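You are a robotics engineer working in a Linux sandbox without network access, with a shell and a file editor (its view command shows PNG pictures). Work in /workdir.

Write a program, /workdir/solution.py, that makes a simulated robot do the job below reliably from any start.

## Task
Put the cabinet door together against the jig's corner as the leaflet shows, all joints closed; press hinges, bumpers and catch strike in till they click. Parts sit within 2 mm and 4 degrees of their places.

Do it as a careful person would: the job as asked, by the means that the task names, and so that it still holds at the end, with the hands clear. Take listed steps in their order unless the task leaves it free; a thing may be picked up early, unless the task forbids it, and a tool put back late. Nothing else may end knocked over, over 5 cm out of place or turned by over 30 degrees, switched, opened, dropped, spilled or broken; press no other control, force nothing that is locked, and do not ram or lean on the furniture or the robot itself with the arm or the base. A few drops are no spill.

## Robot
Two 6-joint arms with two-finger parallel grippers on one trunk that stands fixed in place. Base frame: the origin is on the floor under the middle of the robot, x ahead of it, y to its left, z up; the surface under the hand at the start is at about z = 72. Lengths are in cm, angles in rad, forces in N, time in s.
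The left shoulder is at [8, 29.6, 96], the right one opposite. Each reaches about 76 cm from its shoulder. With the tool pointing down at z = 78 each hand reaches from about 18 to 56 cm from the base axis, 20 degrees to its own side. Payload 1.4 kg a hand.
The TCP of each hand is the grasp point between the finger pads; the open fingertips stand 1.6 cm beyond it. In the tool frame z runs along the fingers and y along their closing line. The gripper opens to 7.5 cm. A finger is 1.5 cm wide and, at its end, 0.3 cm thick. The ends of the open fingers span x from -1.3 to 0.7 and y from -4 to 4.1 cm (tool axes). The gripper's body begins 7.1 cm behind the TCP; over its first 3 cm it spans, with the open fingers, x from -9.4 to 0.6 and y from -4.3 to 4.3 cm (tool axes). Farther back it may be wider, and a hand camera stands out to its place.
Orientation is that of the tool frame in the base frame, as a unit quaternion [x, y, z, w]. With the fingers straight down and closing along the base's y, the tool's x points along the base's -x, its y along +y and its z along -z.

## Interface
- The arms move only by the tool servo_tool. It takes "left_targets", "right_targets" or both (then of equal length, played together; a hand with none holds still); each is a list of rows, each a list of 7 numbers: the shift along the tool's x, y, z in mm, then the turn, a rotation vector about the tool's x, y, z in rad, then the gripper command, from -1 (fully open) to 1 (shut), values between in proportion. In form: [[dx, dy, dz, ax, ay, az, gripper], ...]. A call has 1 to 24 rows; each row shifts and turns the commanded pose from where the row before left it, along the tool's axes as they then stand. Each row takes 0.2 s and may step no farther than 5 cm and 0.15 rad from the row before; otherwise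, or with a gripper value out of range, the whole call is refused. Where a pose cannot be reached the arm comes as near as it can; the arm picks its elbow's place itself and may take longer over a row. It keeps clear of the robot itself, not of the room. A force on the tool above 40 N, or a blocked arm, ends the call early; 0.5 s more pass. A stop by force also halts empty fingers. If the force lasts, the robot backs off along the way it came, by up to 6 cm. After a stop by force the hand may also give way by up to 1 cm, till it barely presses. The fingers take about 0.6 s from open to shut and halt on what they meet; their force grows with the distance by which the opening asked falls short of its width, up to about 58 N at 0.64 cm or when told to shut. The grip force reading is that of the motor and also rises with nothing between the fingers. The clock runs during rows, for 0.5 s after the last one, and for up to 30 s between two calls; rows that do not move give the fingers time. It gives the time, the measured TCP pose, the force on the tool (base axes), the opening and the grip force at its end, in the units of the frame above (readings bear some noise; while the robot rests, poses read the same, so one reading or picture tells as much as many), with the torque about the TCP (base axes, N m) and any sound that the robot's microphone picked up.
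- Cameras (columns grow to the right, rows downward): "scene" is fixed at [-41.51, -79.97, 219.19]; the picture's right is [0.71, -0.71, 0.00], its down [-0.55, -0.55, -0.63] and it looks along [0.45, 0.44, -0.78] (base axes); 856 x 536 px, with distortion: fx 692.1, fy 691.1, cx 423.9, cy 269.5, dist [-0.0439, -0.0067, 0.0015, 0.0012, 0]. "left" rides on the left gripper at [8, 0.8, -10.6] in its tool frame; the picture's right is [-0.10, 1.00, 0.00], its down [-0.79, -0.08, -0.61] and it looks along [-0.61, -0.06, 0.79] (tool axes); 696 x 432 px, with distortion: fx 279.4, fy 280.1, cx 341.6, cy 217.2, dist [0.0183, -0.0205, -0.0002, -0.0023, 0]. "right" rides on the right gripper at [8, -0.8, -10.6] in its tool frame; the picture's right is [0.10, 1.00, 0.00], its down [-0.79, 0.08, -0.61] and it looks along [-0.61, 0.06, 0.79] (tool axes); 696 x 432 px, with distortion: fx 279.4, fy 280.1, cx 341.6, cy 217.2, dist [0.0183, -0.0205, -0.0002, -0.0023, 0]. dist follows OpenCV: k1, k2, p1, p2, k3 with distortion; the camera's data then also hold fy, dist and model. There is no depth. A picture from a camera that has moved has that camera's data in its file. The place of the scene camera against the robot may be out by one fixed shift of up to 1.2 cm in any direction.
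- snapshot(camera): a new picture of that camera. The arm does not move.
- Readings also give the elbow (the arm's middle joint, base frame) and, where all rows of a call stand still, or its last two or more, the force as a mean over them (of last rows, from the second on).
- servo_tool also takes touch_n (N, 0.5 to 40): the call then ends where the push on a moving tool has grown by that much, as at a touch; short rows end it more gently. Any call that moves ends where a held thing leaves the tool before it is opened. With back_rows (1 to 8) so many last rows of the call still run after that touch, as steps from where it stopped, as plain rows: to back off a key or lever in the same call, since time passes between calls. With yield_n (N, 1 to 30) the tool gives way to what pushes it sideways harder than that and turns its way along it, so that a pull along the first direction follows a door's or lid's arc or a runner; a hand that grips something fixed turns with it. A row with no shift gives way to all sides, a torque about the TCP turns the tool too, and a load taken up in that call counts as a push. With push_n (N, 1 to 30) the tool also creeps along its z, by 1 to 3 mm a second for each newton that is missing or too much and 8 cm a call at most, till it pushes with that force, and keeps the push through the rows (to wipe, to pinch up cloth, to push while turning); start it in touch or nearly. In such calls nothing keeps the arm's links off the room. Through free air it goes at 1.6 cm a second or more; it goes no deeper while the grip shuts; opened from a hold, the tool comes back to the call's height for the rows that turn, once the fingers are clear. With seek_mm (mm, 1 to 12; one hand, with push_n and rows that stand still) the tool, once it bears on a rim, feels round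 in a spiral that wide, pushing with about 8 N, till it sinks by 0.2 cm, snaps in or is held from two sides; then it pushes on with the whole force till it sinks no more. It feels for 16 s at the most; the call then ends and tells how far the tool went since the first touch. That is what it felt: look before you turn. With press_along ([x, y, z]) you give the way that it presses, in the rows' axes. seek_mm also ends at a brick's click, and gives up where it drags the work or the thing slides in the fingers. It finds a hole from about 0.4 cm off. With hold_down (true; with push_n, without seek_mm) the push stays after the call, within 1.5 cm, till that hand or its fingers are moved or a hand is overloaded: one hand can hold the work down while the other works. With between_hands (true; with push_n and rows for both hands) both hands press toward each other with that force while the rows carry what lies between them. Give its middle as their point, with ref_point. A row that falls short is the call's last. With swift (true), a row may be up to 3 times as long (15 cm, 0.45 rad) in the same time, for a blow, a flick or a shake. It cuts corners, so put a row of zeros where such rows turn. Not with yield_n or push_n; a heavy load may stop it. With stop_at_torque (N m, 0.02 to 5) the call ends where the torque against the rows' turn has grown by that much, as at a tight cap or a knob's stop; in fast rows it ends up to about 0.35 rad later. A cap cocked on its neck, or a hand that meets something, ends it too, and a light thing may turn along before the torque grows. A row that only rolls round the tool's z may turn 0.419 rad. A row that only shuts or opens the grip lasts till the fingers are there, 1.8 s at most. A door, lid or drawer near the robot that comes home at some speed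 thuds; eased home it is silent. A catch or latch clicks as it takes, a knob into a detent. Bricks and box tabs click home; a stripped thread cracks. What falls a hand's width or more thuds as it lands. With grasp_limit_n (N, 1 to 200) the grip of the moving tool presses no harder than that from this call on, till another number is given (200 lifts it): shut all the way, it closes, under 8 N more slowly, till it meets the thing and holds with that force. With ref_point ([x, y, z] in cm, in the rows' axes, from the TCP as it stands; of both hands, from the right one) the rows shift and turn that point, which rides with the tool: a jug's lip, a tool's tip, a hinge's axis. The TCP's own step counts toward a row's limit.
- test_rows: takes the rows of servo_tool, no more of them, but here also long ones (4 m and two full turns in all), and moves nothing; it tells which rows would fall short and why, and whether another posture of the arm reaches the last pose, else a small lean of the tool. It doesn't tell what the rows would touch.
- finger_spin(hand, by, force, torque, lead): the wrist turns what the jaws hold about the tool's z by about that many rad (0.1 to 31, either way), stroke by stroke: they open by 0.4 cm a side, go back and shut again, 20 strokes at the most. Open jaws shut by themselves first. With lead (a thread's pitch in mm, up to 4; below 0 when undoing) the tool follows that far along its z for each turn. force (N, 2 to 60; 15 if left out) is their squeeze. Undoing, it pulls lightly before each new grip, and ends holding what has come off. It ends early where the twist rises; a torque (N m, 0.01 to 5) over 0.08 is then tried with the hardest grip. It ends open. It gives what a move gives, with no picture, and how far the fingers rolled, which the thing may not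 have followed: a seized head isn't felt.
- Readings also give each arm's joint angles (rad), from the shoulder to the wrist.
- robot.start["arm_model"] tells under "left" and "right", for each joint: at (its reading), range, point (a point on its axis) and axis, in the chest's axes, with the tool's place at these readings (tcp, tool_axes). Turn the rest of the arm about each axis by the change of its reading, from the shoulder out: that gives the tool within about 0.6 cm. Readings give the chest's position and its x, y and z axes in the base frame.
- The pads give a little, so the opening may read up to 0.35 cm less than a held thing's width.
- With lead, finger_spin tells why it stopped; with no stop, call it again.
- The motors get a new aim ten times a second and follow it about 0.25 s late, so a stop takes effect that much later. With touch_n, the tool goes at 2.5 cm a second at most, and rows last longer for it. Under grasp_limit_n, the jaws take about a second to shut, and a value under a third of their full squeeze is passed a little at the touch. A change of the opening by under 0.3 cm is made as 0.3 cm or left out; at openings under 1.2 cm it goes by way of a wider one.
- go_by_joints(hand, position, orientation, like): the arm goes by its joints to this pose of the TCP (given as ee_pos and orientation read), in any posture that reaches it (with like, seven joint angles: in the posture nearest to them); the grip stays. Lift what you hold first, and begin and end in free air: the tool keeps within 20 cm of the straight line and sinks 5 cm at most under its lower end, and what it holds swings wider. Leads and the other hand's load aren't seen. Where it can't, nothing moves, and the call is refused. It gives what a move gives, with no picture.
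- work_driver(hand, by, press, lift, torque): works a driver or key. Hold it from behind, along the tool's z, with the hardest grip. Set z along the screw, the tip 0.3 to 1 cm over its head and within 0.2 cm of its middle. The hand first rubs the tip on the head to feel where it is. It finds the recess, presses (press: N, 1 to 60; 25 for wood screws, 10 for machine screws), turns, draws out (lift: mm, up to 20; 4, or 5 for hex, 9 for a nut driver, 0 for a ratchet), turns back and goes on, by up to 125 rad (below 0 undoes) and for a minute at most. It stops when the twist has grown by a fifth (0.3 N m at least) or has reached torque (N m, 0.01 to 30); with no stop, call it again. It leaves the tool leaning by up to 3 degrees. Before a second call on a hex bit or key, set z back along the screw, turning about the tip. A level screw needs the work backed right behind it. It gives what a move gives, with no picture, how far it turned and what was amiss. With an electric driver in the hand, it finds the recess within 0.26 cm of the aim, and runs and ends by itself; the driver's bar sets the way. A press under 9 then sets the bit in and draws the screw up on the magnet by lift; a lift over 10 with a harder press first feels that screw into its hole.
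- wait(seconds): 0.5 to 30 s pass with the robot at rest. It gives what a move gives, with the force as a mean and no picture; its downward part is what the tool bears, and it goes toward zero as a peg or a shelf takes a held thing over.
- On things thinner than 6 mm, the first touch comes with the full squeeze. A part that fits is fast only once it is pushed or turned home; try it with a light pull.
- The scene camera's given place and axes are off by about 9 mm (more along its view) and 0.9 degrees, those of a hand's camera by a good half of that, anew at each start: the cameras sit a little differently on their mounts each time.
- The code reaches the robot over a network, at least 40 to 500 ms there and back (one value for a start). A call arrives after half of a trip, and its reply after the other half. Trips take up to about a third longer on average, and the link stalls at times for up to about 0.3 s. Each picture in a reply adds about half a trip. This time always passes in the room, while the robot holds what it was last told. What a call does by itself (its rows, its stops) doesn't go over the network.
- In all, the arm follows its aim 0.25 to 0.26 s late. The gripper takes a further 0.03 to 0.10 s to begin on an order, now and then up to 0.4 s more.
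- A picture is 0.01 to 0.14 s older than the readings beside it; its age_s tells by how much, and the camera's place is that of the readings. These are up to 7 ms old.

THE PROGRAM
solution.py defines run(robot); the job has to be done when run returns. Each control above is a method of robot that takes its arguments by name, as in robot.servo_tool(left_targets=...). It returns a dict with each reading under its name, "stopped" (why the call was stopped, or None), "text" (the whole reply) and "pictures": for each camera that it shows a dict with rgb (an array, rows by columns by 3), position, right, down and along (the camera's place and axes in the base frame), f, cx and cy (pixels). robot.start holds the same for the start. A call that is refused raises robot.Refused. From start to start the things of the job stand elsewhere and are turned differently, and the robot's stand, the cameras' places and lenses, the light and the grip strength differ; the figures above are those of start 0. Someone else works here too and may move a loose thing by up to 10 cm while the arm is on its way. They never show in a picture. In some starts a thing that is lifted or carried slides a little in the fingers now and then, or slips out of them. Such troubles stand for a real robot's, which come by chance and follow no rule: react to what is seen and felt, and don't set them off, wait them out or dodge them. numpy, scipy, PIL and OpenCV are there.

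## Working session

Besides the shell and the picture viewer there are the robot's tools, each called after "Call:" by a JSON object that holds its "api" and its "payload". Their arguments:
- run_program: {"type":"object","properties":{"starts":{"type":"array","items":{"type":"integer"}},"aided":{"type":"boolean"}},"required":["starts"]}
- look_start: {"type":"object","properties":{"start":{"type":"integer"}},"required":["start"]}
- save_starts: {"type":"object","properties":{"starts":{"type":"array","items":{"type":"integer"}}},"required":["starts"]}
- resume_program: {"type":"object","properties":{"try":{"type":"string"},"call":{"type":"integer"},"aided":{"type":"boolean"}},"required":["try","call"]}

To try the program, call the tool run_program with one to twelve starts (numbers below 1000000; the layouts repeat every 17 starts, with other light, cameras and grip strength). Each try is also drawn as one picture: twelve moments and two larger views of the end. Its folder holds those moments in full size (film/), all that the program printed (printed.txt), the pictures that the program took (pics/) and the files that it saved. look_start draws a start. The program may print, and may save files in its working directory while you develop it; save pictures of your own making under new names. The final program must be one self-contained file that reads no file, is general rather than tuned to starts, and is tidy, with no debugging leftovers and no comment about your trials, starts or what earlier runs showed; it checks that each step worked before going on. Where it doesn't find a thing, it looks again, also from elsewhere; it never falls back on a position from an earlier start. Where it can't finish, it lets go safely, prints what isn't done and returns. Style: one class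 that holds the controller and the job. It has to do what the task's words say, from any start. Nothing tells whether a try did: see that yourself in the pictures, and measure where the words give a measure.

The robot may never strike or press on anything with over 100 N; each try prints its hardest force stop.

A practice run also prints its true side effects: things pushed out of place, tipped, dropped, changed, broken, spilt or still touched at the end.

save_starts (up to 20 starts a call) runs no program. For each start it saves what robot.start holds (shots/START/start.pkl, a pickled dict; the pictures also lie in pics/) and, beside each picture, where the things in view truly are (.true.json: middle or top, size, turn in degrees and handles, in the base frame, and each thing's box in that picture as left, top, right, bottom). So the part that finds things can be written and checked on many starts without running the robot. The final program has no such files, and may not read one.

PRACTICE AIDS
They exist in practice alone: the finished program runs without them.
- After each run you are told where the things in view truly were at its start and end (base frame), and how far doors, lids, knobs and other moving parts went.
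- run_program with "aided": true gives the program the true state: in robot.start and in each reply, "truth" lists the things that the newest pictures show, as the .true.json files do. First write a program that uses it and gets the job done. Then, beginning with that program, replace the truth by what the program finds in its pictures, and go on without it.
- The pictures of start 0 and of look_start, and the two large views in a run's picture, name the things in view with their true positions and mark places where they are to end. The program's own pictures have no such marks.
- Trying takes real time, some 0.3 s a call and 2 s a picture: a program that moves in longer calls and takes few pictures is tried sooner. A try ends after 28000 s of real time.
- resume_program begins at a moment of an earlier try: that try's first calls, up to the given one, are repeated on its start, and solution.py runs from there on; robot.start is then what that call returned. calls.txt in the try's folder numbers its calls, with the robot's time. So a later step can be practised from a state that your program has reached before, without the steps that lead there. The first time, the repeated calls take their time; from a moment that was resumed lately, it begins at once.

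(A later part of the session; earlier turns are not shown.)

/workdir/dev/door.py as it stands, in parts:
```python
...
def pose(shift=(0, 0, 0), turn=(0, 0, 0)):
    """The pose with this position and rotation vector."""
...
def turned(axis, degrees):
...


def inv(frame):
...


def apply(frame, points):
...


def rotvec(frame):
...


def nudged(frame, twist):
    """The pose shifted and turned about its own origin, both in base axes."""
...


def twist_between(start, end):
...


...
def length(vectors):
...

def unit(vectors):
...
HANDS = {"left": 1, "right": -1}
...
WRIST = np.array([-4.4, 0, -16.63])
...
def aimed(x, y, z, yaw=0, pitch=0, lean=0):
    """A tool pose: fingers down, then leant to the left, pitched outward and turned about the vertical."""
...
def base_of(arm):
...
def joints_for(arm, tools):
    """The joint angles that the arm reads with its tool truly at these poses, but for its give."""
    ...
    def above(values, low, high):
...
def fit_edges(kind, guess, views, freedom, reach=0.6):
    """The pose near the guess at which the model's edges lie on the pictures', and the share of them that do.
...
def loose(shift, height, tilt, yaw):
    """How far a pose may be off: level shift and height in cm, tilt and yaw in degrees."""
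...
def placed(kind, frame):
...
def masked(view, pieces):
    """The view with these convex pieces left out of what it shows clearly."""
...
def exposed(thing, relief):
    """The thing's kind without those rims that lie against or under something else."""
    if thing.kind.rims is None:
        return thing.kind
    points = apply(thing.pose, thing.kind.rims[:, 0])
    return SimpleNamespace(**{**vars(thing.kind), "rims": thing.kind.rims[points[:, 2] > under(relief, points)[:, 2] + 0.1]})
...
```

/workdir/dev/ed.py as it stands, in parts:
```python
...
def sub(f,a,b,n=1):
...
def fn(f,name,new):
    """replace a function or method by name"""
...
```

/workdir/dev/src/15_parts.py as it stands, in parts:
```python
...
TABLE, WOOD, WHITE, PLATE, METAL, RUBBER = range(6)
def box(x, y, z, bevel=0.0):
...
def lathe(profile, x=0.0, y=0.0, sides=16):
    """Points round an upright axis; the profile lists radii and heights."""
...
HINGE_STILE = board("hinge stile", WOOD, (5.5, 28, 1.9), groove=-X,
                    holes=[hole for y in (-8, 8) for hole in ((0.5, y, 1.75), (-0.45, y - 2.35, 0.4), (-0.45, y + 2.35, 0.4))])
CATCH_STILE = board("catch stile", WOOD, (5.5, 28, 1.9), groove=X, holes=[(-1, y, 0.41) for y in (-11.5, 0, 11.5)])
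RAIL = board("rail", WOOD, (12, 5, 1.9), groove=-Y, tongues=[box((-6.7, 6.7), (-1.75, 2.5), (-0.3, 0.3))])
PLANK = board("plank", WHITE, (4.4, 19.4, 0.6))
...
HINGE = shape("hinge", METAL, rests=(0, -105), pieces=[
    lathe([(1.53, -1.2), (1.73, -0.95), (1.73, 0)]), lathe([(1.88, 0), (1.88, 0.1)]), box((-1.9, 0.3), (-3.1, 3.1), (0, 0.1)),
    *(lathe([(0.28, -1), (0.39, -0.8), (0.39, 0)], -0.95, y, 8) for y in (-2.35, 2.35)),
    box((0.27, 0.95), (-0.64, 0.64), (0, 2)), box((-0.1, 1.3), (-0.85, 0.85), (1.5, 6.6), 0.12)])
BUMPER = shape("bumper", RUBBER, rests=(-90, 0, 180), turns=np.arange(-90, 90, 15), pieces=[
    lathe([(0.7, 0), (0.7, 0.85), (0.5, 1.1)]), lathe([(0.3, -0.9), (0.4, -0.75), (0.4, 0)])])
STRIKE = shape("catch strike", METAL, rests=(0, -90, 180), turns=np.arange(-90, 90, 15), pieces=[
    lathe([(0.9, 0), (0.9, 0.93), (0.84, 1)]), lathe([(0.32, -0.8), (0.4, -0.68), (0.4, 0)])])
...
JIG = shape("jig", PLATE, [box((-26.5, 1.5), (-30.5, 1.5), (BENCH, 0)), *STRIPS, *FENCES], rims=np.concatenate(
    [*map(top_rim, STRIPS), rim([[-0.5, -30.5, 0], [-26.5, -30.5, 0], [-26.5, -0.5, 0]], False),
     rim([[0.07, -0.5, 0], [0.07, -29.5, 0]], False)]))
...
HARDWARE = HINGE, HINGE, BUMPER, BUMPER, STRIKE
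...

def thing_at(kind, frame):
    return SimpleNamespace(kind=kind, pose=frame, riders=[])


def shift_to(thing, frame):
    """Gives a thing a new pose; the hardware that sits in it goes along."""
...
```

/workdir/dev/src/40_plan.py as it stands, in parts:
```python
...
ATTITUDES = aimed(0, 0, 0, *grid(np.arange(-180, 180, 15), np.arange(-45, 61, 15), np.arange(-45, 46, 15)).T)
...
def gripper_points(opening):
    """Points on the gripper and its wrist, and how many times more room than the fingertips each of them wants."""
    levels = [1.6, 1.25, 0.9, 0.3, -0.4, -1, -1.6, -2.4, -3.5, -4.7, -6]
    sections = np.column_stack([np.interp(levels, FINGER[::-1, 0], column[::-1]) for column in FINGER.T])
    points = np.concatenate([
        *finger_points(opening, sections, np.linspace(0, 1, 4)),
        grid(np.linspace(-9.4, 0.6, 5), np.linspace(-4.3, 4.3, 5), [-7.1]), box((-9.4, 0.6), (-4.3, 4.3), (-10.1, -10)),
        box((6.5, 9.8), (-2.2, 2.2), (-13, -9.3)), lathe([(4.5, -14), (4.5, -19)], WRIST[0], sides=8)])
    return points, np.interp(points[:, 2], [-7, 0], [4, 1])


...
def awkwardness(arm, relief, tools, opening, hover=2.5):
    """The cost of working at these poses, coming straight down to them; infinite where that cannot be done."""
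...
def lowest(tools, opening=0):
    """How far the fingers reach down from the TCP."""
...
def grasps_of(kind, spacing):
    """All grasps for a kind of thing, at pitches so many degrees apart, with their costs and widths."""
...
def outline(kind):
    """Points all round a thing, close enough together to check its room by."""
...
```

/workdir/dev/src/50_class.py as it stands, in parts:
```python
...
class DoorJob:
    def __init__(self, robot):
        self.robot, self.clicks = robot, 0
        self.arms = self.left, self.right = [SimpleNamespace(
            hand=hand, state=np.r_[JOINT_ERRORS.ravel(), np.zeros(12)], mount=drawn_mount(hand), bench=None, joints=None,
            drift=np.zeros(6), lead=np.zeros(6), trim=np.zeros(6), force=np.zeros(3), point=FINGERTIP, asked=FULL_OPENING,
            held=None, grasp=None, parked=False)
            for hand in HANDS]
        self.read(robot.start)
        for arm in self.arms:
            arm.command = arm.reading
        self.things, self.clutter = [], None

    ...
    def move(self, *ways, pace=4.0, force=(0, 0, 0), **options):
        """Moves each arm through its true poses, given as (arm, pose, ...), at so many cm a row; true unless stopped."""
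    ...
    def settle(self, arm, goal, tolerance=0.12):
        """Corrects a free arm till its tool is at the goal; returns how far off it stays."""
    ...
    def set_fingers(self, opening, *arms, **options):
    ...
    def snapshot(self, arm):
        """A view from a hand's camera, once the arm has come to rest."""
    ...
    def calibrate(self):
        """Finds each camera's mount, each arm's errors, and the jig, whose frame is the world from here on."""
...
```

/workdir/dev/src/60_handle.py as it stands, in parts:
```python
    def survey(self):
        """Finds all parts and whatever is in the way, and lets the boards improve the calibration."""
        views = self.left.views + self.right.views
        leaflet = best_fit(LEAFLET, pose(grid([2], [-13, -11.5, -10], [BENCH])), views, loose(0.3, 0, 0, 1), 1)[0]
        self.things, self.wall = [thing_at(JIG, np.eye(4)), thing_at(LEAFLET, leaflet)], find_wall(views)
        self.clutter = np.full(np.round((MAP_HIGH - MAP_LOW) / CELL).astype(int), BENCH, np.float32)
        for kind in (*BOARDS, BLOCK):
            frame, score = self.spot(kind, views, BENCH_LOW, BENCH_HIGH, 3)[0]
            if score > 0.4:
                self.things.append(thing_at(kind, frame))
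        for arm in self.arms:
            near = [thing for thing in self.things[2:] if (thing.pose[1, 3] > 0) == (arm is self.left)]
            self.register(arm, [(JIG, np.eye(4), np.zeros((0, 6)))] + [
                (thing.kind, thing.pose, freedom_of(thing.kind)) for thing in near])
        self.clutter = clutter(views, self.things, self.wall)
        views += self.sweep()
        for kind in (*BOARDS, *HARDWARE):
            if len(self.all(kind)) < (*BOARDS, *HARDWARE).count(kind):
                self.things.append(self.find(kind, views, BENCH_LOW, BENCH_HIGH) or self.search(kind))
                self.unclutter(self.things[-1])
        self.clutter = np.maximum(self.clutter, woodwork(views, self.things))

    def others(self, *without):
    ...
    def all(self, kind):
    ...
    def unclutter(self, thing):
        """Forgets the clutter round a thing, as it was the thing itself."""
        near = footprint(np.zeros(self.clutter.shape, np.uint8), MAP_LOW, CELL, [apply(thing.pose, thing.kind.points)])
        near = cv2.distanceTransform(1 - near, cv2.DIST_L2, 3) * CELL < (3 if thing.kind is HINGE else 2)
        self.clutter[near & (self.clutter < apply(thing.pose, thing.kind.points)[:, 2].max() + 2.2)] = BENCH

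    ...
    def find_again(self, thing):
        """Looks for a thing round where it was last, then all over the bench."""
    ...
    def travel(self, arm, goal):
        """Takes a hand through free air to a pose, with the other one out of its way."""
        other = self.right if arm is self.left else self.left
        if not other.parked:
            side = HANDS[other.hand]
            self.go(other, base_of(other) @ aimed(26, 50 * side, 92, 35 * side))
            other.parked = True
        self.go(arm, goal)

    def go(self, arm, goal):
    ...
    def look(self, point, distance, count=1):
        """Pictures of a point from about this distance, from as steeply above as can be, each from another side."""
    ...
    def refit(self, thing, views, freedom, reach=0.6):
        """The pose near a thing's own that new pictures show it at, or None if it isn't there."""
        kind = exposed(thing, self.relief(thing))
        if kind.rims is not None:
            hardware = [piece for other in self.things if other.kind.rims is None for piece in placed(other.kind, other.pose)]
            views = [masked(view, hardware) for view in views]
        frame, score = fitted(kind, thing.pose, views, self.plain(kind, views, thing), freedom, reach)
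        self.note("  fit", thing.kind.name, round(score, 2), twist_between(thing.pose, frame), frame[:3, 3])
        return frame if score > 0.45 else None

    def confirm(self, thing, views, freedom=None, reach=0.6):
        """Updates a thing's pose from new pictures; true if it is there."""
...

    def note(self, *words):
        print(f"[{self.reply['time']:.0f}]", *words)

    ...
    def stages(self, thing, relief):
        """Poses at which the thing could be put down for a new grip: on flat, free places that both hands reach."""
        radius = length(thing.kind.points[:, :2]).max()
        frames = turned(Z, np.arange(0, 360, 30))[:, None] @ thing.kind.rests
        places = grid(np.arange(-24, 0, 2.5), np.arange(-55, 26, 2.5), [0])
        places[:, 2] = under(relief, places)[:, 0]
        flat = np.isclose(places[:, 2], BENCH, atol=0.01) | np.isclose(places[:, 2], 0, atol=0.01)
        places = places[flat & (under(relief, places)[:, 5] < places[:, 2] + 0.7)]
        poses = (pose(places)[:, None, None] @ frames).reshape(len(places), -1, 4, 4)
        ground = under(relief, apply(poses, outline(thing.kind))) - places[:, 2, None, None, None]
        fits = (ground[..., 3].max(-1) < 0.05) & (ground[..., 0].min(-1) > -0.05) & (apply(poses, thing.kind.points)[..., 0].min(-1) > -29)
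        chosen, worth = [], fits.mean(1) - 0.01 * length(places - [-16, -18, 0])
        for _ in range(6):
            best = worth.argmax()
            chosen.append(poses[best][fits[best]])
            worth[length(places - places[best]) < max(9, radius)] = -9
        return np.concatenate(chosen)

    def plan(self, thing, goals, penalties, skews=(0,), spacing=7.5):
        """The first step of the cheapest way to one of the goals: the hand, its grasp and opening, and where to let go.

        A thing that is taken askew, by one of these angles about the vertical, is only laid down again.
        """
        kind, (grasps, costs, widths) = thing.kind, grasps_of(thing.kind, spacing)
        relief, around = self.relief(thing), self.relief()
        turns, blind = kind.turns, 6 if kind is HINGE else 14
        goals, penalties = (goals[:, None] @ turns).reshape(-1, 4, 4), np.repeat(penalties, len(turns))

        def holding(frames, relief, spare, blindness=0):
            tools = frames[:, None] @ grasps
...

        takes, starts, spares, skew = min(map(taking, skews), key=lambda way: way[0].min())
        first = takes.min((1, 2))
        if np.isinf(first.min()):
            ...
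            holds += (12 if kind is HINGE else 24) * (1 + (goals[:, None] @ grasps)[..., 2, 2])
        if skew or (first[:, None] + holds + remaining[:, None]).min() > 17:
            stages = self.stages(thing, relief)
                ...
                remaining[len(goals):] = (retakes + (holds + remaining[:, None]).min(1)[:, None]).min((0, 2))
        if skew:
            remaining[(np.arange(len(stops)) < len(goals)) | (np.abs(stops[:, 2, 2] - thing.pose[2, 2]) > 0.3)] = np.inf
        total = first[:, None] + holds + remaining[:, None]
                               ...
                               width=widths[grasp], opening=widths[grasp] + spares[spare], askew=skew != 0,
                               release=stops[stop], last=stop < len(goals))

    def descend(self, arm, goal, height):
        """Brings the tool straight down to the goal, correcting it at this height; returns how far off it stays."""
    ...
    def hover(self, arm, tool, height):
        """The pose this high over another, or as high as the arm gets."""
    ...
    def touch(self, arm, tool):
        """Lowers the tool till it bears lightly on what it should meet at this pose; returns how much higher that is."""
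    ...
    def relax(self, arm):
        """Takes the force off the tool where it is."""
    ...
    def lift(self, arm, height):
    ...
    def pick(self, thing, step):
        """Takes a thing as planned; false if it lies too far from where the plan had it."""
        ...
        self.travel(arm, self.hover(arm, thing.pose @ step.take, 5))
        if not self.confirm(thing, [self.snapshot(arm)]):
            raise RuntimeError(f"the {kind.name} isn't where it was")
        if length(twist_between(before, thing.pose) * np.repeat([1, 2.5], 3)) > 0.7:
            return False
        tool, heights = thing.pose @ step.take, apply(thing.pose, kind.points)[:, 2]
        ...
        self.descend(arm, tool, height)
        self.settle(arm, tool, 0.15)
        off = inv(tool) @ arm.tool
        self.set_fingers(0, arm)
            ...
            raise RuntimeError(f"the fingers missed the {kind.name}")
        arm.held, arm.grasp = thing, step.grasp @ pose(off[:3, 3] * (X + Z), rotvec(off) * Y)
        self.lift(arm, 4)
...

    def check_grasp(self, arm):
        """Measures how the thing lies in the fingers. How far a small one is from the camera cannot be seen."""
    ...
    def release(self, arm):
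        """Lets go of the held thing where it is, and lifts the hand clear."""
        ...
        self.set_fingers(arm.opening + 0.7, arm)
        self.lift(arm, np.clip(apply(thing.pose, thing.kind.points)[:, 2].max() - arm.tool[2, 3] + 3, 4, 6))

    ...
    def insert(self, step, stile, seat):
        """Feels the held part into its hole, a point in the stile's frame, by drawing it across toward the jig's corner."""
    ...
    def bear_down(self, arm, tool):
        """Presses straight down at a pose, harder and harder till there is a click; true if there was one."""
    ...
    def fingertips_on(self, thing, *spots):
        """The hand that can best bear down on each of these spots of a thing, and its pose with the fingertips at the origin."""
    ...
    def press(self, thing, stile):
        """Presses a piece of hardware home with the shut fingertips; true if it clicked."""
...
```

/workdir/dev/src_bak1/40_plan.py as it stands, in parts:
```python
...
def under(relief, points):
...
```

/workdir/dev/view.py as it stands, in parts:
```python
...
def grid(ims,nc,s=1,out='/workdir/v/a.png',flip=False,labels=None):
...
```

```bash
cd /workdir; for r in 022_start7 023_start17 023_start18 023_start20 023_start25 023_start28 023_start29 025_start17 025_start20 025_start25 025_start7 030_start7 034_start7; do echo $r $(stat -c '%w' runs/$r | cut -c12-19) $(ls -tr runs/$r/pics | head -1 | xargs -I{} stat -c '%y' runs/$r/pics/{} | cut -c12-19) $(stat -c '%y' runs/$r/printed.txt | cut -c12-19) $(tail -1 runs/$r/calls.txt) pics $(ls runs/$r/pics | wc -l); done; du -sh runs; df -h /workdir | tail -1; cat runs/034_start7/printed.txt
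```

```text
022_start7 13:48:11 00:00:00 13:51:34 437 668.2 s wait pics 12
023_start17 13:56:22 00:00:00 14:04:18 90 170.0 s snapshot pics 100
023_start18 13:56:26 00:00:00 14:04:55 95 195.5 s snapshot pics 100
023_start20 13:55:48 00:00:00 14:05:54 94 241.8 s snapshot pics 100
023_start25 13:55:47 00:00:00 14:05:08 92 207.4 s snapshot pics 100
023_start28 13:55:47 00:00:00 14:05:21 95 205.0 s snapshot pics 100
023_start29 13:55:42 00:00:00 14:03:31 91 173.4 s snapshot pics 100
025_start17 14:38:41 00:00:00 15:02:05 372 443.8 s wait pics 336
025_start20 14:38:41 00:00:00 15:04:20 309 565.0 s wait pics 280
025_start25 14:38:41 00:00:00 14:59:53 269 431.4 s wait pics 250
025_start7 14:38:42 00:00:00 14:50:20 157 224.0 s wait pics 156
030_start7 16:16:05 00:00:00 16:25:14 568 883.1 s wait pics 30
034_start7 17:04:50 00:00:00 17:12:58 185 278.4 s snapshot pics 4
2.8G	runs
/dev/vda        252G  5.0G   77G   7% /
   hinge stile [-11.08  16.82   0.35] z [0. 0. 1.] yaw 179
   catch stile [-14.27   7.2    0.35] z [0. 0. 1.] yaw 0
   rail [-21.35  25.57   0.35] z [0. 0. 1.] yaw 79
   rail [ 2.22 27.59  0.35] z [0. 0. 1.] yaw -90
   plank [-18.43 -50.45   0.81] z [0.01 0.   1.  ] yaw 176
   plank [-17.69 -35.5    0.72] z [ 0.01 -0.01  1.  ] yaw 4
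   plank [-15.89 -42.79   0.74] z [ 0.01 -0.    1.  ] yaw 4
   block [  5.84 -44.4    0.15] z [0. 0. 1.] yaw 90
   hinge [  7.7  -58.94   0.39] z [ 0.06  0.95 -0.3 ] yaw -3
   hinge [  0.44 -49.07   0.6 ] z [ 0.31 -0.9  -0.29] yaw -162
   bumper [-12.85 -58.1    0.03] z [-0.9   0.43  0.  ] yaw 65
   bumper [ 13.61 -45.33  -0.04] z [1.   0.02 0.  ] yaw -89
   catch strike [ -0.25 -41.95   0.41] z [0. 0. 1.] yaw 89
[224]  fingertips 0 [ 0.25  0.07 -0.97] 7.1749431244885225
[242]  down [ 0.01  0.01  0.01  0.   -0.    0.  ]
[246]  dragged [-3.32 -0.03  0.04  0.   -0.03  0.  ]
[256]   fit rail 0.94 [1.45 0.19 0.   0.   0.   0.  ] [ 0.35 27.68  0.35]
[256]  fingertips 0 [ 0.18  0.18 -0.97] 4.411153847546625
[267]  down [ 0.02  0.02  0.01  0.    0.   -0.  ]
[269]  dragged [ 0.08  0.62  0.02 -0.04 -0.   -0.01]
[278]   fit catch stile 0.14 [ 0.49 -0.27  0.    0.    0.    0.05] [-13.54   7.44   0.35]
```

```bash
cd /workdir; ls runs/018_start7/pics | grep png | tr '\n' ' '; grep -n "confirm\|push " runs/018_start7/printed.txt | head -40 | cut -c1-150; cat dev/view.py | head -30
```

```text
224_right.png 231_right.png 234_right.png 241_right.png 251_right.png 265_right.png 268_right.png 275_right.png 277_right.png 284_right.png 294_right.png 305_right.png 308_right.png 322_right.png 324_right.png 330_right.png 341_right.png 351_right.png 361_right.png 366_left.png 372_left.png 375_left.png 383_left.png 394_right.png 404_right.png 408_right.png 416_right.png 419_right.png 422_right.png 425_right.png 429_right.png 432_right.png 2:[290] confirm plank 0.95 [-0.01 -0.01  0.    0.   -0.   -0.  ] [-17.73 -35.53   0.73]
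6:[298] confirm plank 0.93 [ 0.04  0.05  0.21  0.   -0.02 -0.  ] [-17.45 -35.4    4.86]
8:[303] confirm plank 0.89 [-0.03  0.09 -0.05 -0.   -0.   -0.  ] [ -9.01 -15.21   3.91]
11:[311] confirm plank 0.95 [ 0.03  0.47  0.    0.    0.   -0.  ] [ -8.97 -14.83   0.92]
12:[320]  push plank [0. 1. 0.] right cost 2.7 tool [-0.07  0.25 -0.97] [-0.97 -0.26 -0.  ] travel 0.88 [-0.09 -0.01 -0.16]
15:[326] confirm plank 0.6 [-0.06  0.06  0.    0.    0.   -0.  ] [ -9.03 -13.89   0.92]
16:[338]  push plank [1. 0. 0.] right cost 2.4 tool [ 0.26  0.   -0.97] [-0. -1. -0.] travel 2.08 [ 0.05 -0.11  0.1 ]
19:[345] confirm plank 0.78 [ 0.1  0.   0.   0.   0.  -0. ] [ -6.84 -13.89   0.92]
21:[351] confirm plank 0.95 [ 0.07 -0.07  0.    0.    0.   -0.  ] [-15.84 -42.9    0.76]
25:[358] confirm plank 0.93 [-0.22 -0.05  0.02  0.   -0.01  0.01] [-15.94 -42.9    4.73]
27:[363] confirm plank 0.93 [-0.03  0.07 -0.02 -0.    0.   -0.  ] [-13.14 -15.15   3.89]
30:[371] confirm plank 0.95 [-0.04  0.4   0.    0.    0.    0.  ] [-13.04 -14.9    0.92]
31:[380]  push plank [0. 1. 0.] right cost 2.7 tool [-0.07  0.25 -0.97] [-0.97 -0.26 -0.  ] travel 0.95 [ 0.03 -0.02  0.04]
34:[386] confirm plank 0.69 [ 0.09 -0.05  0.    0.    0.   -0.02] [-12.95 -14.     0.92]
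35:[395]  push plank [1. 0. 0.] right cost 2.5 tool [ 0.26  0.25 -0.93] [-0.   -0.97 -0.26] travel 1.61 [0.1  0.07 0.16]
38:[402] confirm plank 0.66 [-0.04  0.    0.    0.    0.    0.02] [-11.38 -14.     0.92]
40:[409] confirm plank 0.93 [ 0.18  0.02  0.    0.   -0.   -0.  ] [-18.24 -50.45   0.8 ]
44:[422] confirm plank 0.87 [-0.11 -0.    0.16  0.   -0.01 -0.01] [-18.48 -50.52   4.57]
46:[427] confirm plank 0.9 [ 0.02 -0.08  0.03  0.   -0.   -0.  ] [-16.22 -17.1    3.78]
49:[434] confirm plank 0.92 [-0.14 -0.    0.    0.    0.   -0.  ] [-16.19 -16.9    0.92]
50:[442]  push plank [1. 0. 0.] right cost 3.1 tool [ 0.35  0.35 -0.87] [-0.71  0.71 -0.  ] travel 0.44 [-0.04  0.01  0.02]
53:[448] confirm plank 0.45 [-0.2  -0.09  0.    0.    0.   -0.02] [-15.95 -16.99   0.92]
54:[455]  push plank [0. 1. 0.] right cost 2.5 tool [ 0.18  0.18 -0.97] [-0.71  0.71 -0.  ] travel 2.95 [0.02 0.06 0.1 ]
57:[462] confirm plank 0.86 [-0.22  0.06  0.    0.    0.    0.  ] [-15.97 -13.89   0.92]
58:[468]  push plank [1. 0. 0.] right cost 3.0 tool [ 0.35  0.35 -0.87] [-0.71  0.71 -0.  ] travel 0.22 [-0.06  0.05 -0.04]
61:[474] confirm plank 0.63 [-0.28  0.08  0.    0.    0.   -0.03] [-16.03 -13.81   0.92]
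64:[487] confirm rail 0.94 [ 0.08 -0.01  0.    0.    0.    0.  ] [ 2.36 27.55  0.35]
68:[494] confirm rail 0.89 [ 0.04 -0.08  0.01 -0.   -0.    0.  ] [ 2.19 27.36  3.91]
70:[502] confirm rail 0.72 [ 0.12  0.02  0.12  0.01 -0.04  0.01] [-12.77 -27.04   3.82]
73:[512] confirm rail 0.94 [-0.18  0.17  0.    0.    0.   -0.01] [-12.88 -27.03   0.95]
74:[526]  push rail [0. 1. 0.] right cost 4.5 tool [-0.07  0.25 -0.97] [-0.97 -0.26 -0.  ] travel 1.63 [ 0.05  0.01 -0.02]
77:[532] confirm rail 0.65 [ 0.18 -0.16  0.    0.    0.    0.  ] [-12.7  -25.98   0.95]
78:[541]  push rail [1. 0. 0.] right cost 2.4 tool [ 0.26  0.   -0.97] [-0. -1. -0.] travel 1.21 [-0.07 -0.04 -0.01]
81:[548] confirm rail 0.69 [ 0.11 -0.18  0.    0.    0.    0.01] [-11.39 -26.16   0.95]
84:[556] confirm catch stile 0.84 [0.13 0.14 0.   0.   0.   0.  ] [-14.09   7.35   0.35]
88:[565] confirm catch stile 0.53 [-0.15  0.12  0.08  0.01  0.    0.  ] [-14.5    6.7    3.37]
91:[568] confirm catch stile 0.13 [ 0.08 -0.25  0.    0.   -0.   -0.02] [-12.15   6.84   7.46]
93:[571] confirm catch stile 0.14 [-0.05  0.28  0.   -0.   -0.    0.03] [-12.31   7.09  11.81]
95:[574] confirm catch stile 0.12 [-0.02  0.55  0.   -0.    0.    0.05] [-12.2    7.33  14.99]
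97:[578] confirm catch stile 0.27 [-0.03  0.23  0.   -0.   -0.    0.02] [-12.26   6.75  19.11]
import cv2,numpy as np,pickle
def grid(ims,nc,s=1,out='/workdir/v/a.png',flip=False,labels=None):
    ims=[np.ascontiguousarray((im[::-1,::-1] if flip else im)[:,:,::-1] if im.ndim==3 else np.dstack([im[::-1,::-1] if flip else im]*3)) for im in ims]
    if s!=1: ims=[cv2.resize(im,None,fx=s,fy=s,interpolation=cv2.INTER_AREA if s<1 else cv2.INTER_CUBIC) for im in ims]
    H=max(im.shape[0] for im in ims);W=max(im.shape[1] for im in ims)
    ims=[cv2.copyMakeBorder(im,0,H-im.shape[0],0,W-im.shape[1],0) for im in ims]
    if labels is not None:
        for im,l in zip(ims,labels): cv2.putText(im,str(l),(4,16),0,.5,(0,255,255),1)
    while len(ims)%nc: ims.append(np.zeros_like(ims[0]))
    cv2.imwrite(out,np.vstack([np.hstack(ims[j:j+nc]) for j in range(0,len(ims),nc)]))
def lg(r): return pickle.load(open(f'/workdir/runs/{r}/log.pkl','rb'))
```

```bash
cd /workdir/dev; python3 -c "
from view import *
ims=[cv2.imread(f'/workdir/runs/018_start7/pics/{n}_right.png')[:,:,::-1] for n in (265,305,361,404)]
grid(ims,2,1.1)"
```

```text
(no output)
```

View /workdir/v/a.png

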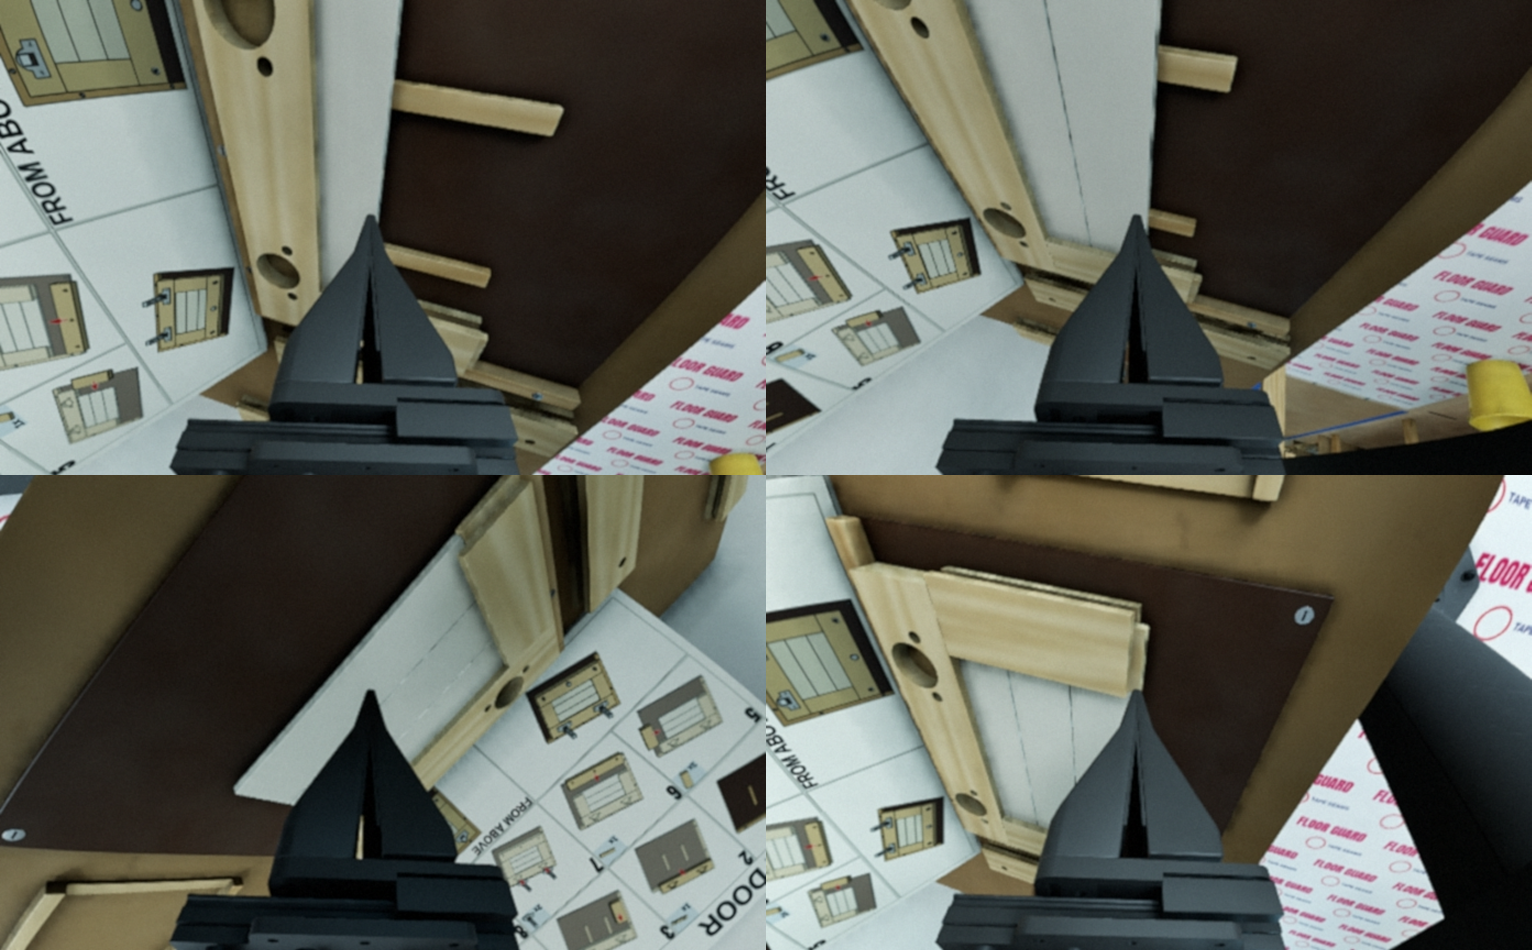

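```bash
cd /workdir/dev; cp -r src src_bak4; cat > e.py <<'EOF'
from ed import *
sub('40_plan.py','''        box((6.5, 9.8), (-2.2, 2.2), (-13, -9.3)), lathe([(4.5, -14), (4.5, -19)], WRIST[0], sides=8)])''',
'''        box((6.5, 9.8), (-2.2, 2.2), (-13, -9.3)), grid([3.5, 11], [-2, 2], [-11]),
        lathe([(4.5, -14), (4.5, -19)], WRIST[0], sides=8)])''')
sub('15_parts.py','''def thing_at(kind, frame):
    return SimpleNamespace(kind=kind, pose=frame, riders=[])''','''# The boards in the leaflet's order: each one's place, where it may be let go from there, and the pushes that take it home.
# The grooves are deeper than the planks need, so a push of no force is stopped by sight; each plank moves the last one on.
DOOR = [(HINGE_STILE, pose([-2.75, -14, 0.95]), grid([-4.75, -6.75, -8.75], [-0.6], [0.62]), [(Y, 5), (X, 5), (Y, 5)]),
        (RAIL, pose([-11.5, -2.5, 0.95]), [[-1.2, -1, 0]], [(Y, 5), (X, 5)]),
        (PLANK, pose([-7.25, -14, 0.92]), [[-1.75, -1.3, 0]], [(Y, 3), (X, 0)]),
        (PLANK, pose([-11.58, -14, 0.92]), [[-1.45, -1.3, 0]], [(Y, 3), (X, 0)]),
        (PLANK, pose([-15.9, -14, 0.92]), [[-0.3, -2.9, 0]], [(X, 0), (Y, 3), (X, 0)]),
        (RAIL, pose([-11.5, -25.5, 0.95], np.pi * Z), [[-1.2, -1.7, 0]], [(X, 4), (Y, 0), (X, 5)]),
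        (CATCH_STILE, pose([-20.25, -14, 0.95]), [[-1.55, -0.5, 0]], [(Y, 5), (X, 5)])]
# The hardware in the leaflet's order: the stile that takes it, and the mouth of its hole there.
SEATS = [(HINGE, HINGE_STILE, [0.5, 8, 0.95]), (HINGE, HINGE_STILE, [0.5, -8, 0.95]), (STRIKE, CATCH_STILE, [-1, 0, 0.95]),
         (BUMPER, CATCH_STILE, [-1, 11.5, 0.95]), (BUMPER, CATCH_STILE, [-1, -11.5, 0.95])]


def thing_at(kind, frame):
    return SimpleNamespace(kind=kind, pose=frame, riders=[], home=False)


def top_of(thing):
    return apply(thing.pose, thing.kind.points)[:, 2].max()


def near_jig(points, margin):
    """Whether any of these points is over the jig's plate or within a margin of it."""
    return (np.abs(points[..., :2] - JIG.middle[:2]) < np.ptp(JIG.points, axis=0)[:2] / 2 + margin).all(-1).any(-1)''')
sub('50_class.py','''            held=None, grasp=None, parked=False)''','''            held=None, grasp=None, origin=None, parked=False)''')
sub('50_class.py','''        self.things, self.clutter = [], None''','''        self.things, self.anchors, self.clutter, self.wall = [], [], None, None''')
sub('60_handle.py','''        self.clutter = np.full(np.round(''','''        self.anchors = self.things[:1]
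        self.clutter = np.full(np.round(''')
sub('60_handle.py','''self.clutter < apply(thing.pose, thing.kind.points)[:, 2].max() + 2.2''','self.clutter < top_of(thing) + 2.2')
sub('60_handle.py','''        return frame if score > 0.45 else None''','''        return frame if score > (0.28 if kind.rims is None else 0.42) else None''')
sub('60_handle.py','''    def note(self''','''    def anchored(self, view, spot):
        """The view with its pose corrected by what it shows of the jig, and of the boards that are fast in it, round a spot."""
        rims = []
        for thing in self.anchors:
            points, directions = np.moveaxis(exposed(thing, self.relief(thing)).rims, 1, 0)
            rims.append(np.stack([apply(thing.pose, points) - spot, directions @ thing.pose[:3, :3].T], 1))
        hiding = [piece for thing in self.others(*self.anchors) for piece in placed(thing.kind, thing.pose)]
        frame, share = fit_edges(SimpleNamespace(colour=WOOD, rims=np.concatenate(rims)), pose(spot), [masked(view, hiding)],
                                 loose(0.2, 0.25, 0.4, 0.4), 0.5)
        self.note("  anchor %.2f" % share, twist_between(pose(spot), frame) * np.repeat([1, 57], 3))
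        if share > 0.35:
            view.pose = pose(spot) @ inv(frame) @ view.pose
        return view

    def gauge(self, thing, arm):
        """Measures where a board lies in the jig, from where the hand is or else from above."""
        spot = thing.pose[:3, 3]
        if self.confirm(thing, [self.anchored(self.snapshot(arm), spot)]):
            return
        if not self.confirm(thing, [self.anchored(view, spot) for view in self.look(spot, 24, 2)], reach=1.5):
            raise RuntimeError(f"the {thing.kind.name} isn't where it was")

    def note(self''')
# stages: hardware never on the jig
sub('60_handle.py','''        chosen, worth =''','''        if thing.kind.rims is None:
            fits &= ~near_jig(apply(poses, thing.kind.points[::3]), 2.5)
        chosen, worth =''')
sub('60_handle.py','''    def plan(self, thing, goals, penalties, skews=(0,), spacing=7.5):''','''    def plan(self, thing, goals, penalties, aside=False, skews=(0,), spacing=7.5):''')
sub('60_handle.py','''        A thing that is taken askew, by one of these angles about the vertical, is only laid down again.''','''        A thing that is to go aside, or is taken askew by one of these angles about the vertical, is only laid down again.''')
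sub('60_handle.py','''        if skew or (first''','''        if aside or skew or (first''')
sub('60_handle.py','''        if skew:
            remaining[(np.arange(len(stops)) < len(goals)) | (np.abs(stops[:, 2, 2] - thing.pose[2, 2]) > 0.3)] = np.inf''',
'''            remaining[:len(goals)] += np.inf if aside or skew else 0
            remaining[(skew != 0) & (np.abs(stops[:, 2, 2] - thing.pose[2, 2]) > 0.3)] = np.inf''')
sub('60_handle.py','''release=stops[stop], last=stop < len(goals))''','''release=stops[stop], last=stop < len(goals), cost=total.min())''')
sub('60_handle.py','''        if not self.confirm(thing, [self.snapshot(arm)]):
            raise RuntimeError(f"the {kind.name} isn't where it was")
        if length(twist_between(before, thing.pose) * np.repeat([1, 2.5], 3)) > 0.7:
            return False''','''        if not self.confirm(thing, [self.snapshot(arm)], loose(0.6, 0.3, 2, 10) if kind is HINGE else None):
            self.find_again(thing)
            return False
        if length(twist_between(before, thing.pose) * [1, 1, 0, 2.5, 2.5, 2.5]) > 0.7:
            return False''')
sub('60_handle.py','''        self.settle(arm, tool, 0.15)
        off =''','''        if self.settle(arm, tool, 0.15) > 0.5:
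            raise RuntimeError(f"the fingers don't get round the {kind.name}")
        off =''')
sub('60_handle.py','''        arm.held, arm.grasp = thing, step.grasp @ pose(off[:3, 3] * (X + Z), rotvec(off) * Y)''','''        arm.held, arm.grasp, arm.origin = thing, step.grasp @ pose(off[:3, 3] * (X + Z), rotvec(off) * Y), thing.pose''')
sub('60_handle.py','''np.clip(apply(thing.pose, thing.kind.points)[:, 2].max() - arm.tool''','np.clip(top_of(thing) - arm.tool')
fn('60_handle.py','put','''
    def put(self, arm, place):
        thing = arm.held
        self.travel(arm, self.hover(arm, place @ arm.grasp, 3))
        self.check_grasp(arm)
        higher = self.touch(arm, place @ arm.grasp)
        self.note(" put", round(higher, 2), twist_between(place, thing.pose))
        self.release(arm)
        thing.pose = nudged(place, twist_between(place, thing.pose) * [1, 1, 0, 0, 0, 1])
''')
fn('60_handle.py','fetch','''
    def fetch(self, thing, goals, penalties, aside=False):
        """Takes a thing in a grasp that gets it to one of the goals, putting it down on the way as needed."""
        for _ in range(8):
            step = self.plan(thing, goals, penalties, aside)
            if step is None and thing.kind.rims is not None:
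                self.loosen(thing)
                continue
            step = step or self.plan(thing, goals, penalties, aside, np.arange(-60, 61, 10), 3)
            if step is None:
                break
            if self.pick(thing, step):
                if step.last or aside:
                    return step
                self.put(step.arm, step.release)
                if step.askew:
                    self.find_again(thing)
        raise RuntimeError(f"no hand gets the {thing.kind.name} to its place")

    def loosen(self, thing):
        """Draws a board that no hand can take to the nearest place where one can."""
        kind, relief = thing.kind, self.relief(thing)
        grasps, costs, widths = grasps_of(kind, 7.5)
        shifts = np.multiply.outer([1.5, 3, 5, 7.5, 10], apply(turned(Z, np.arange(0, 360, 22.5)), [X])).reshape(-1, 3)
        edge = apply(thing.pose, outline(kind))
        swept = edge + np.multiply.outer(np.linspace(0.4, 1, 6), shifts)[:, :, None]
        ground = under(relief, edge)[:, 0].max()
        shifts = shifts[(under(relief, swept)[..., 1].max((0, 2)) < ground + 0.05) & (swept[-1, :, :, 0].min(1) > -30)]
        tools = (pose(shifts)[:, None] @ thing.pose @ kind.turns)[:, :, None] @ grasps
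        efforts = np.min([awkwardness(arm, relief, tools, widths[0] + 1.1) + costs for arm in self.arms], (0, 2, 3), initial=np.inf)
        if np.isinf(efforts).all():
            raise RuntimeError(f"no hand gets at the {kind.name}")
        self.drag(thing, shifts[(efforts + 0.6 * length(shifts)).argmin()])
        self.find_again(thing)
''')
fn('60_handle.py','drag','''
    def drag(self, thing, shift):
        """Draws a board over the bench with the fingertips pressed on its middle."""
        top = apply(thing.pose, [thing.kind.half[2] * Z + 0.8 * X * (thing.kind is CATCH_STILE)])[0]
        arm, base = self.fingertips_on(thing, top, top + shift)
        self.set_fingers(0, arm)
        self.travel(arm, self.hover(arm, pose(top) @ base, 3))
        self.touch(arm, pose(top) @ base)
        start, way = arm.tool, unit(shift)
        self.move((arm, pose(-0.4 * Z) @ start), force=-6 * Z)
        for pull in (2, 3.5, 5):
            self.move((arm, pose(shift - 0.4 * Z) @ start), pace=0.5, force=pull * way - 6 * Z)
            self.note(" dragged", shift, twist_between(start, arm.tool))
            if (arm.tool - start)[:3, 3] @ way > length(shift) - 0.3:
                break
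        self.move((arm, pose(-0.2 * Z) @ arm.tool), force=-4 * Z)
        self.relax(arm)
        shift_to(thing, pose((arm.tool - start)[:3, 3] * (X + Y)) @ thing.pose)
        self.lift(arm, 4)
''')
fn('60_handle.py','mount','')
fn('60_handle.py','push','''
    def behind(self, thing, way, travel):
        """Brings the shut fingertips down behind a board; returns the hand and the pose at which they would meet it."""
        kind, relief, around = thing.kind, self.relief(thing), self.relief()
        along, side = np.round(way @ thing.pose[:3, :3]), np.cross(Z, way)
        piece = min(kind.pieces, key=lambda piece: (piece @ along).min())
        face = apply(thing.pose, [along * (piece @ along).min()])[0]
        floor = under(around, face - 0.7 * way)[0] + 0.3
        tips = apply(ATTITUDES, gripper_points(0)[0][:176]) + np.outer(floor - lowest(ATTITUDES), Z)[:, None]
        ahead = np.where(tips[..., 2] < apply(thing.pose, piece)[:, 2].max() + 0.1, tips @ way, -9)
        lead, touching = ahead.max(1), ahead > ahead.max(1, keepdims=True) - 0.05
        middle = (tips @ side * touching).sum(1) / touching.sum(1)
        width = np.where(touching, tips @ side - middle[:, None], 0).max(1)
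        overhang = lead - ahead.max(1, where=tips[..., 2] < floor + 0.4, initial=-9)
        asides = np.array([[0.3], [0.8]])
        tools = pose(face * (X + Y) - np.outer(lead, way) - np.outer(middle, side) + np.outer(floor - lowest(ATTITUDES), Z)
                     - asides[..., None] * (X + Y - np.abs(way))) @ ATTITUDES
        starts, ends = pose(-0.7 * way) @ tools, pose((travel - 0.8) * way) @ tools
        costs = np.array([awkwardness(arm, around, starts, 0) + awkwardness(arm, relief, ends, 0, 1) + 2 * arm.parked
                          + np.abs(joints_for(arm, starts) - arm.joints).max(-1) / 2 for arm in self.arms])
        costs += 4 * (1 + ATTITUDES[:, 2, 2]) + 20 * overhang - width + asides
        hand, *best = np.unravel_index(costs.argmin(), costs.shape)
        if np.isinf(costs.min()):
            raise RuntimeError(f"no hand can push the {kind.name}")
        arm, tool = self.arms[hand], tools[tuple(best)]
        self.note(" push", kind.name, way, arm.hand, "cost", costs.min().round(1), "tool", tool[:3, 2], tool[:3, 0], "aside", best[0], "travel %.2f" % travel)
        self.set_fingers(0, arm)
        self.travel(arm, self.hover(arm, pose(-0.7 * way) @ tool, 3))
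        self.descend(arm, pose(-0.7 * way) @ tool, 0.6)
        return arm, tool

    def push(self, thing, goal, way, force):
        """Pushes a board along x or y to its goal: till it stands against this force, or with no force by sight."""
        def gap():
            return (goal - thing.pose)[:3, 3] @ way

        start, travel = thing.pose, gap()
        if not force and travel < 0.05:
            return
        arm, tool = self.behind(thing, way, travel)
        if force:
            end = pose(travel * way) @ tool
            self.move((arm, end), pace=0.5, force=way)
            self.move((arm, end), force=force * way)
            self.note(" pushed", twist_between(end, arm.tool))
            shift_to(thing, pose(np.clip((arm.tool - tool)[:3, 3] @ way, 0, travel) * way) @ start)
        else:
            aim = pose((travel - 0.45) * way) @ tool
            for _ in range(12):
                self.move((arm, aim), pace=0.4)
                shift_to(thing, pose(max((arm.tool - tool)[:3, 3] @ way - travel + gap(), 0) * way) @ thing.pose)
                if not self.confirm(thing, [self.anchored(self.snapshot(arm), thing.pose[:3, 3])]):
                    self.note("  unseen")
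                self.note("  gap %.2f" % gap(), twist_between(aim, arm.tool)[:3], (arm.tool - tool)[:3, 3] @ way)
                if gap() < 0.05 or (aim - arm.tool)[:3, 3] @ way > 1.5:
                    break
                aim = pose(np.clip(0.7 * gap(), 0.07, 0.5) * way) @ aim
        self.move((arm, pose(-0.5 * way) @ arm.tool), pace=1)
        self.lift(arm, 4)
        if force:
            self.gauge(thing, arm)

    # ------------------------------------------------------------ the steps of the job

    def let_go(self):
        """Frees the hands and lifts them; a held thing is laid down where it was taken from."""
        for arm in self.arms:
            if arm.held and arm.opening > 0.5:
                self.relax(arm)
                self.lift(arm, 4)
                self.put(arm, arm.origin)
            elif arm.tool[2, 3] < 8:
                arm.held = None
                self.relax(arm)
                self.lift(arm, 4)
            arm.held = None

    def attempt(self, step, thing, *details):
        """Does a step with a thing. If it fails, the hands let go, the thing is looked for, and the step begins anew."""
        for left in (3, 2, 1, 0):
            try:
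                return step(thing, *details)
            except RuntimeError as error:
                self.note("FAILED", error)
                if not left:
                    raise
                self.let_go()
                self.find_again(thing)

    def choose(self, kind, goals):
        """Of the loose things of a kind, the one that lies on top and is the easiest to take to a goal."""
        def effort(thing):
            step = self.plan(thing, goals, np.zeros(len(goals)))
            return (step.cost if step else 99) - 30 * top_of(thing) * (kind is PLANK)

        things = [thing for thing in self.all(kind) if not thing.home]
        return min(things, key=effort) if len(things) > 1 else things[0]

    def put_aside(self, thing):
        """Takes a piece of hardware off the jig."""
        _, stile, seat = next(row for row in SEATS if row[0] is thing.kind)
        goal = next(row[1] for row in DOOR if row[0] is stile) @ pose([seat])
        step = self.fetch(thing, goal, np.zeros(1), aside=True)
        self.put(step.arm, step.release)

    def fit_board(self, thing, goal, offsets, pushes):
        """Lays a board into the jig and pushes it home."""
        off = min(length(twist_between(goal, frame) * np.repeat([1, 15], 3)) for frame in thing.pose @ thing.kind.turns)
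        if off > length(offsets[0]) + 0.5:
            step = self.fetch(thing, pose(offsets) @ goal, np.arange(len(offsets)))
            self.put(step.arm, step.release)
            self.gauge(thing, step.arm)
        thing.pose = min(thing.pose @ thing.kind.turns, key=lambda frame: length(rotvec(frame @ inv(goal))))
        for _ in range(2):
            for way, force in pushes:
                self.push(thing, goal, way, force)
            self.note("SEATED", thing.kind.name, twist_between(goal, thing.pose) * np.repeat([1, 57], 3))
            if (np.abs(twist_between(goal, thing.pose)) < [0.22, 0.22, 1, 1, 1, 0.03]).all():
                thing.pose, thing.home = goal, True
                return
        raise RuntimeError(f"the {thing.kind.name} doesn't go home")

    def mount(self, thing, stile, seat):
        """Puts a piece of hardware into its hole and presses it home."""
        before = self.clicks
        step = self.fetch(thing, pose([[0, 0, 0 if thing.kind is HINGE else 0.4]]) @ stile.pose @ pose(seat), np.zeros(1))
        self.insert(step, stile, seat)
        if thing.kind is HINGE and self.clicks == before:
            self.bear_down(step.arm, pose(-0.2 * Z) @ step.arm.tool)
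        self.release(step.arm)
        thing.pose = stile.pose @ pose(seat)
        stile.riders.append(thing)
        if self.clicks == before:
            self.press(thing, stile)
        thing.home = self.clicks > before

    def clear_jig(self):
        for thing in self.things[2:]:
            if thing.kind in HARDWARE and near_jig(apply(thing.pose, thing.kind.points), 0):
                self.attempt(self.put_aside, thing)

    def build(self):
        for kind, goal, offsets, pushes in DOOR[sum(thing.home for thing in self.things):]:
            thing = self.choose(kind, pose(offsets) @ goal)
            self.attempt(self.fit_board, thing, goal, offsets, pushes)
            if len(self.anchors) < 3:
                self.anchors.append(thing)
            self.checkpoint(f"b{sum(thing.home for thing in self.things)}")

    def fit_hardware(self):
        for kind, stile, seat in SEATS[sum(len(thing.riders) for thing in self.things):]:
            stile = self.all(stile)[0]
            self.attempt(self.mount, self.choose(kind, stile.pose @ pose([seat])), stile, np.array(seat))
            self.checkpoint(f"h{sum(len(thing.riders) for thing in self.things)}")

    def checkpoint(self, name):
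        pass

    def close_up(self):
        """Pushes the stiles home again, as the hardware may have drawn them out."""
        for (kind, goal, _, _), way in ((DOOR[0], Y), (DOOR[-1], Y), (DOOR[-1], X)):
            self.push(self.all(kind)[0], goal, way, 5)

    def park(self, arm):
        side = HANDS[arm.hand]
        self.go(arm, base_of(arm) @ aimed(26, 50 * side, 92, 35 * side))
        arm.parked = True

    def run(self):
        try:
            self.calibrate()
            self.survey()
            self.checkpoint("cal")
            self.clear_jig()
            self.checkpoint("clear")
            self.build()
            self.fit_hardware()
            self.close_up()
        except RuntimeError as error:
            print(f"Not done: {error}.")
            self.checkpoint("x")
            self.let_go()
        for arm in self.arms:
            self.park(arm)
''')
sub('60_handle.py','''            side = HANDS[other.hand]
            self.go(other, base_of(other) @ aimed(26, 50 * side, 92, 35 * side))
            other.parked = True''','''            self.park(other)''')
EOF
python3 e.py; sh build.sh; python3 -c "import door"; cat h8.py | head -20; cat h3.py | head -20
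```

```text
from h3 import *
def door7():
    j=restore('/workdir/runs/022_start7/ck_d.pkl',None);k=restore('/workdir/runs/025_start7/ck_cal.pkl',None)
    j.wall=k.wall;j.clutter=k.clutter;j.things+=[t for t in k.things if t.kind.rims is None]
    j.all(CATCH_STILE)[0].pose=pose([-20.25,-14,.95]);j.all(HINGE_STILE)[0].pose=pose([-2.75,-14,.95])
    return j
if __name__=='__main__':
    j=door7();things(j)
    for t,g in ((j.all(STRIKE)[0],[-21.25,-14,2.3]),(j.all(BUMPER)[0],[-21.25,-2.5,2.35]),(j.all(BUMPER)[1],[-21.25,-25.5,2.35]),(j.all(HINGE)[0],[-2.25,-6,2.4]),(j.all(HINGE)[1],[-2.25,-22,2.4])):
        t0=time.time();j.plan(t,pose([g]),np.zeros(1));print(time.time()-t0)
    t0=time.time();j.relief();print('relief',time.time()-t0)
from h2 import *
from data import draw
FR={HINGE.name:loose(.6,.3,5,10),BUMPER.name:loose(.5,.1,0,15),STRIKE.name:loose(.5,.1,0,0)}
def drawfit(v,k,f,c,r,size=150):
    im,M=crop(v,c,r,size);Mi=cv2.invertAffineTransform(M)
    e=silhouette(v,k.pieces,inv(v.pose)@f);sp,ok=project(v,apply(f,e[:,0]))
    im=np.clip(im.astype(float)*(70/max(np.median(im),25)),0,255).astype(np.uint8)
    for p in sp[ok]@Mi[:,:2].T+Mi[:,2]: cv2.circle(im,tuple(np.round(p).astype(int)),1,(255,0,0),-1)
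    return im
if __name__=='__main__':
  ims=[]
  for s in (17,18,20,25,28,29):
    j,sweep,close=data(s)
    for n,c,y,t,V in close:
        if 'rail' in n: continue
        k=kind_of(n);lev=0 if -26.5<c[0]<1.5 and c[1]>-30.5 else BENCH;t0=time.time()
        P=proposals(k,V,c[:2]-4,c[:2]+4,lev,j.things,2)
        G=[g@fl for g in P[:1] for fl in [np.eye(4)]]
        f,sc=judged(k,G,V,FR[k.name],.5)
        mid=apply(f,[(k.points.min(0)+k.points.max(0))/2])[0]
```

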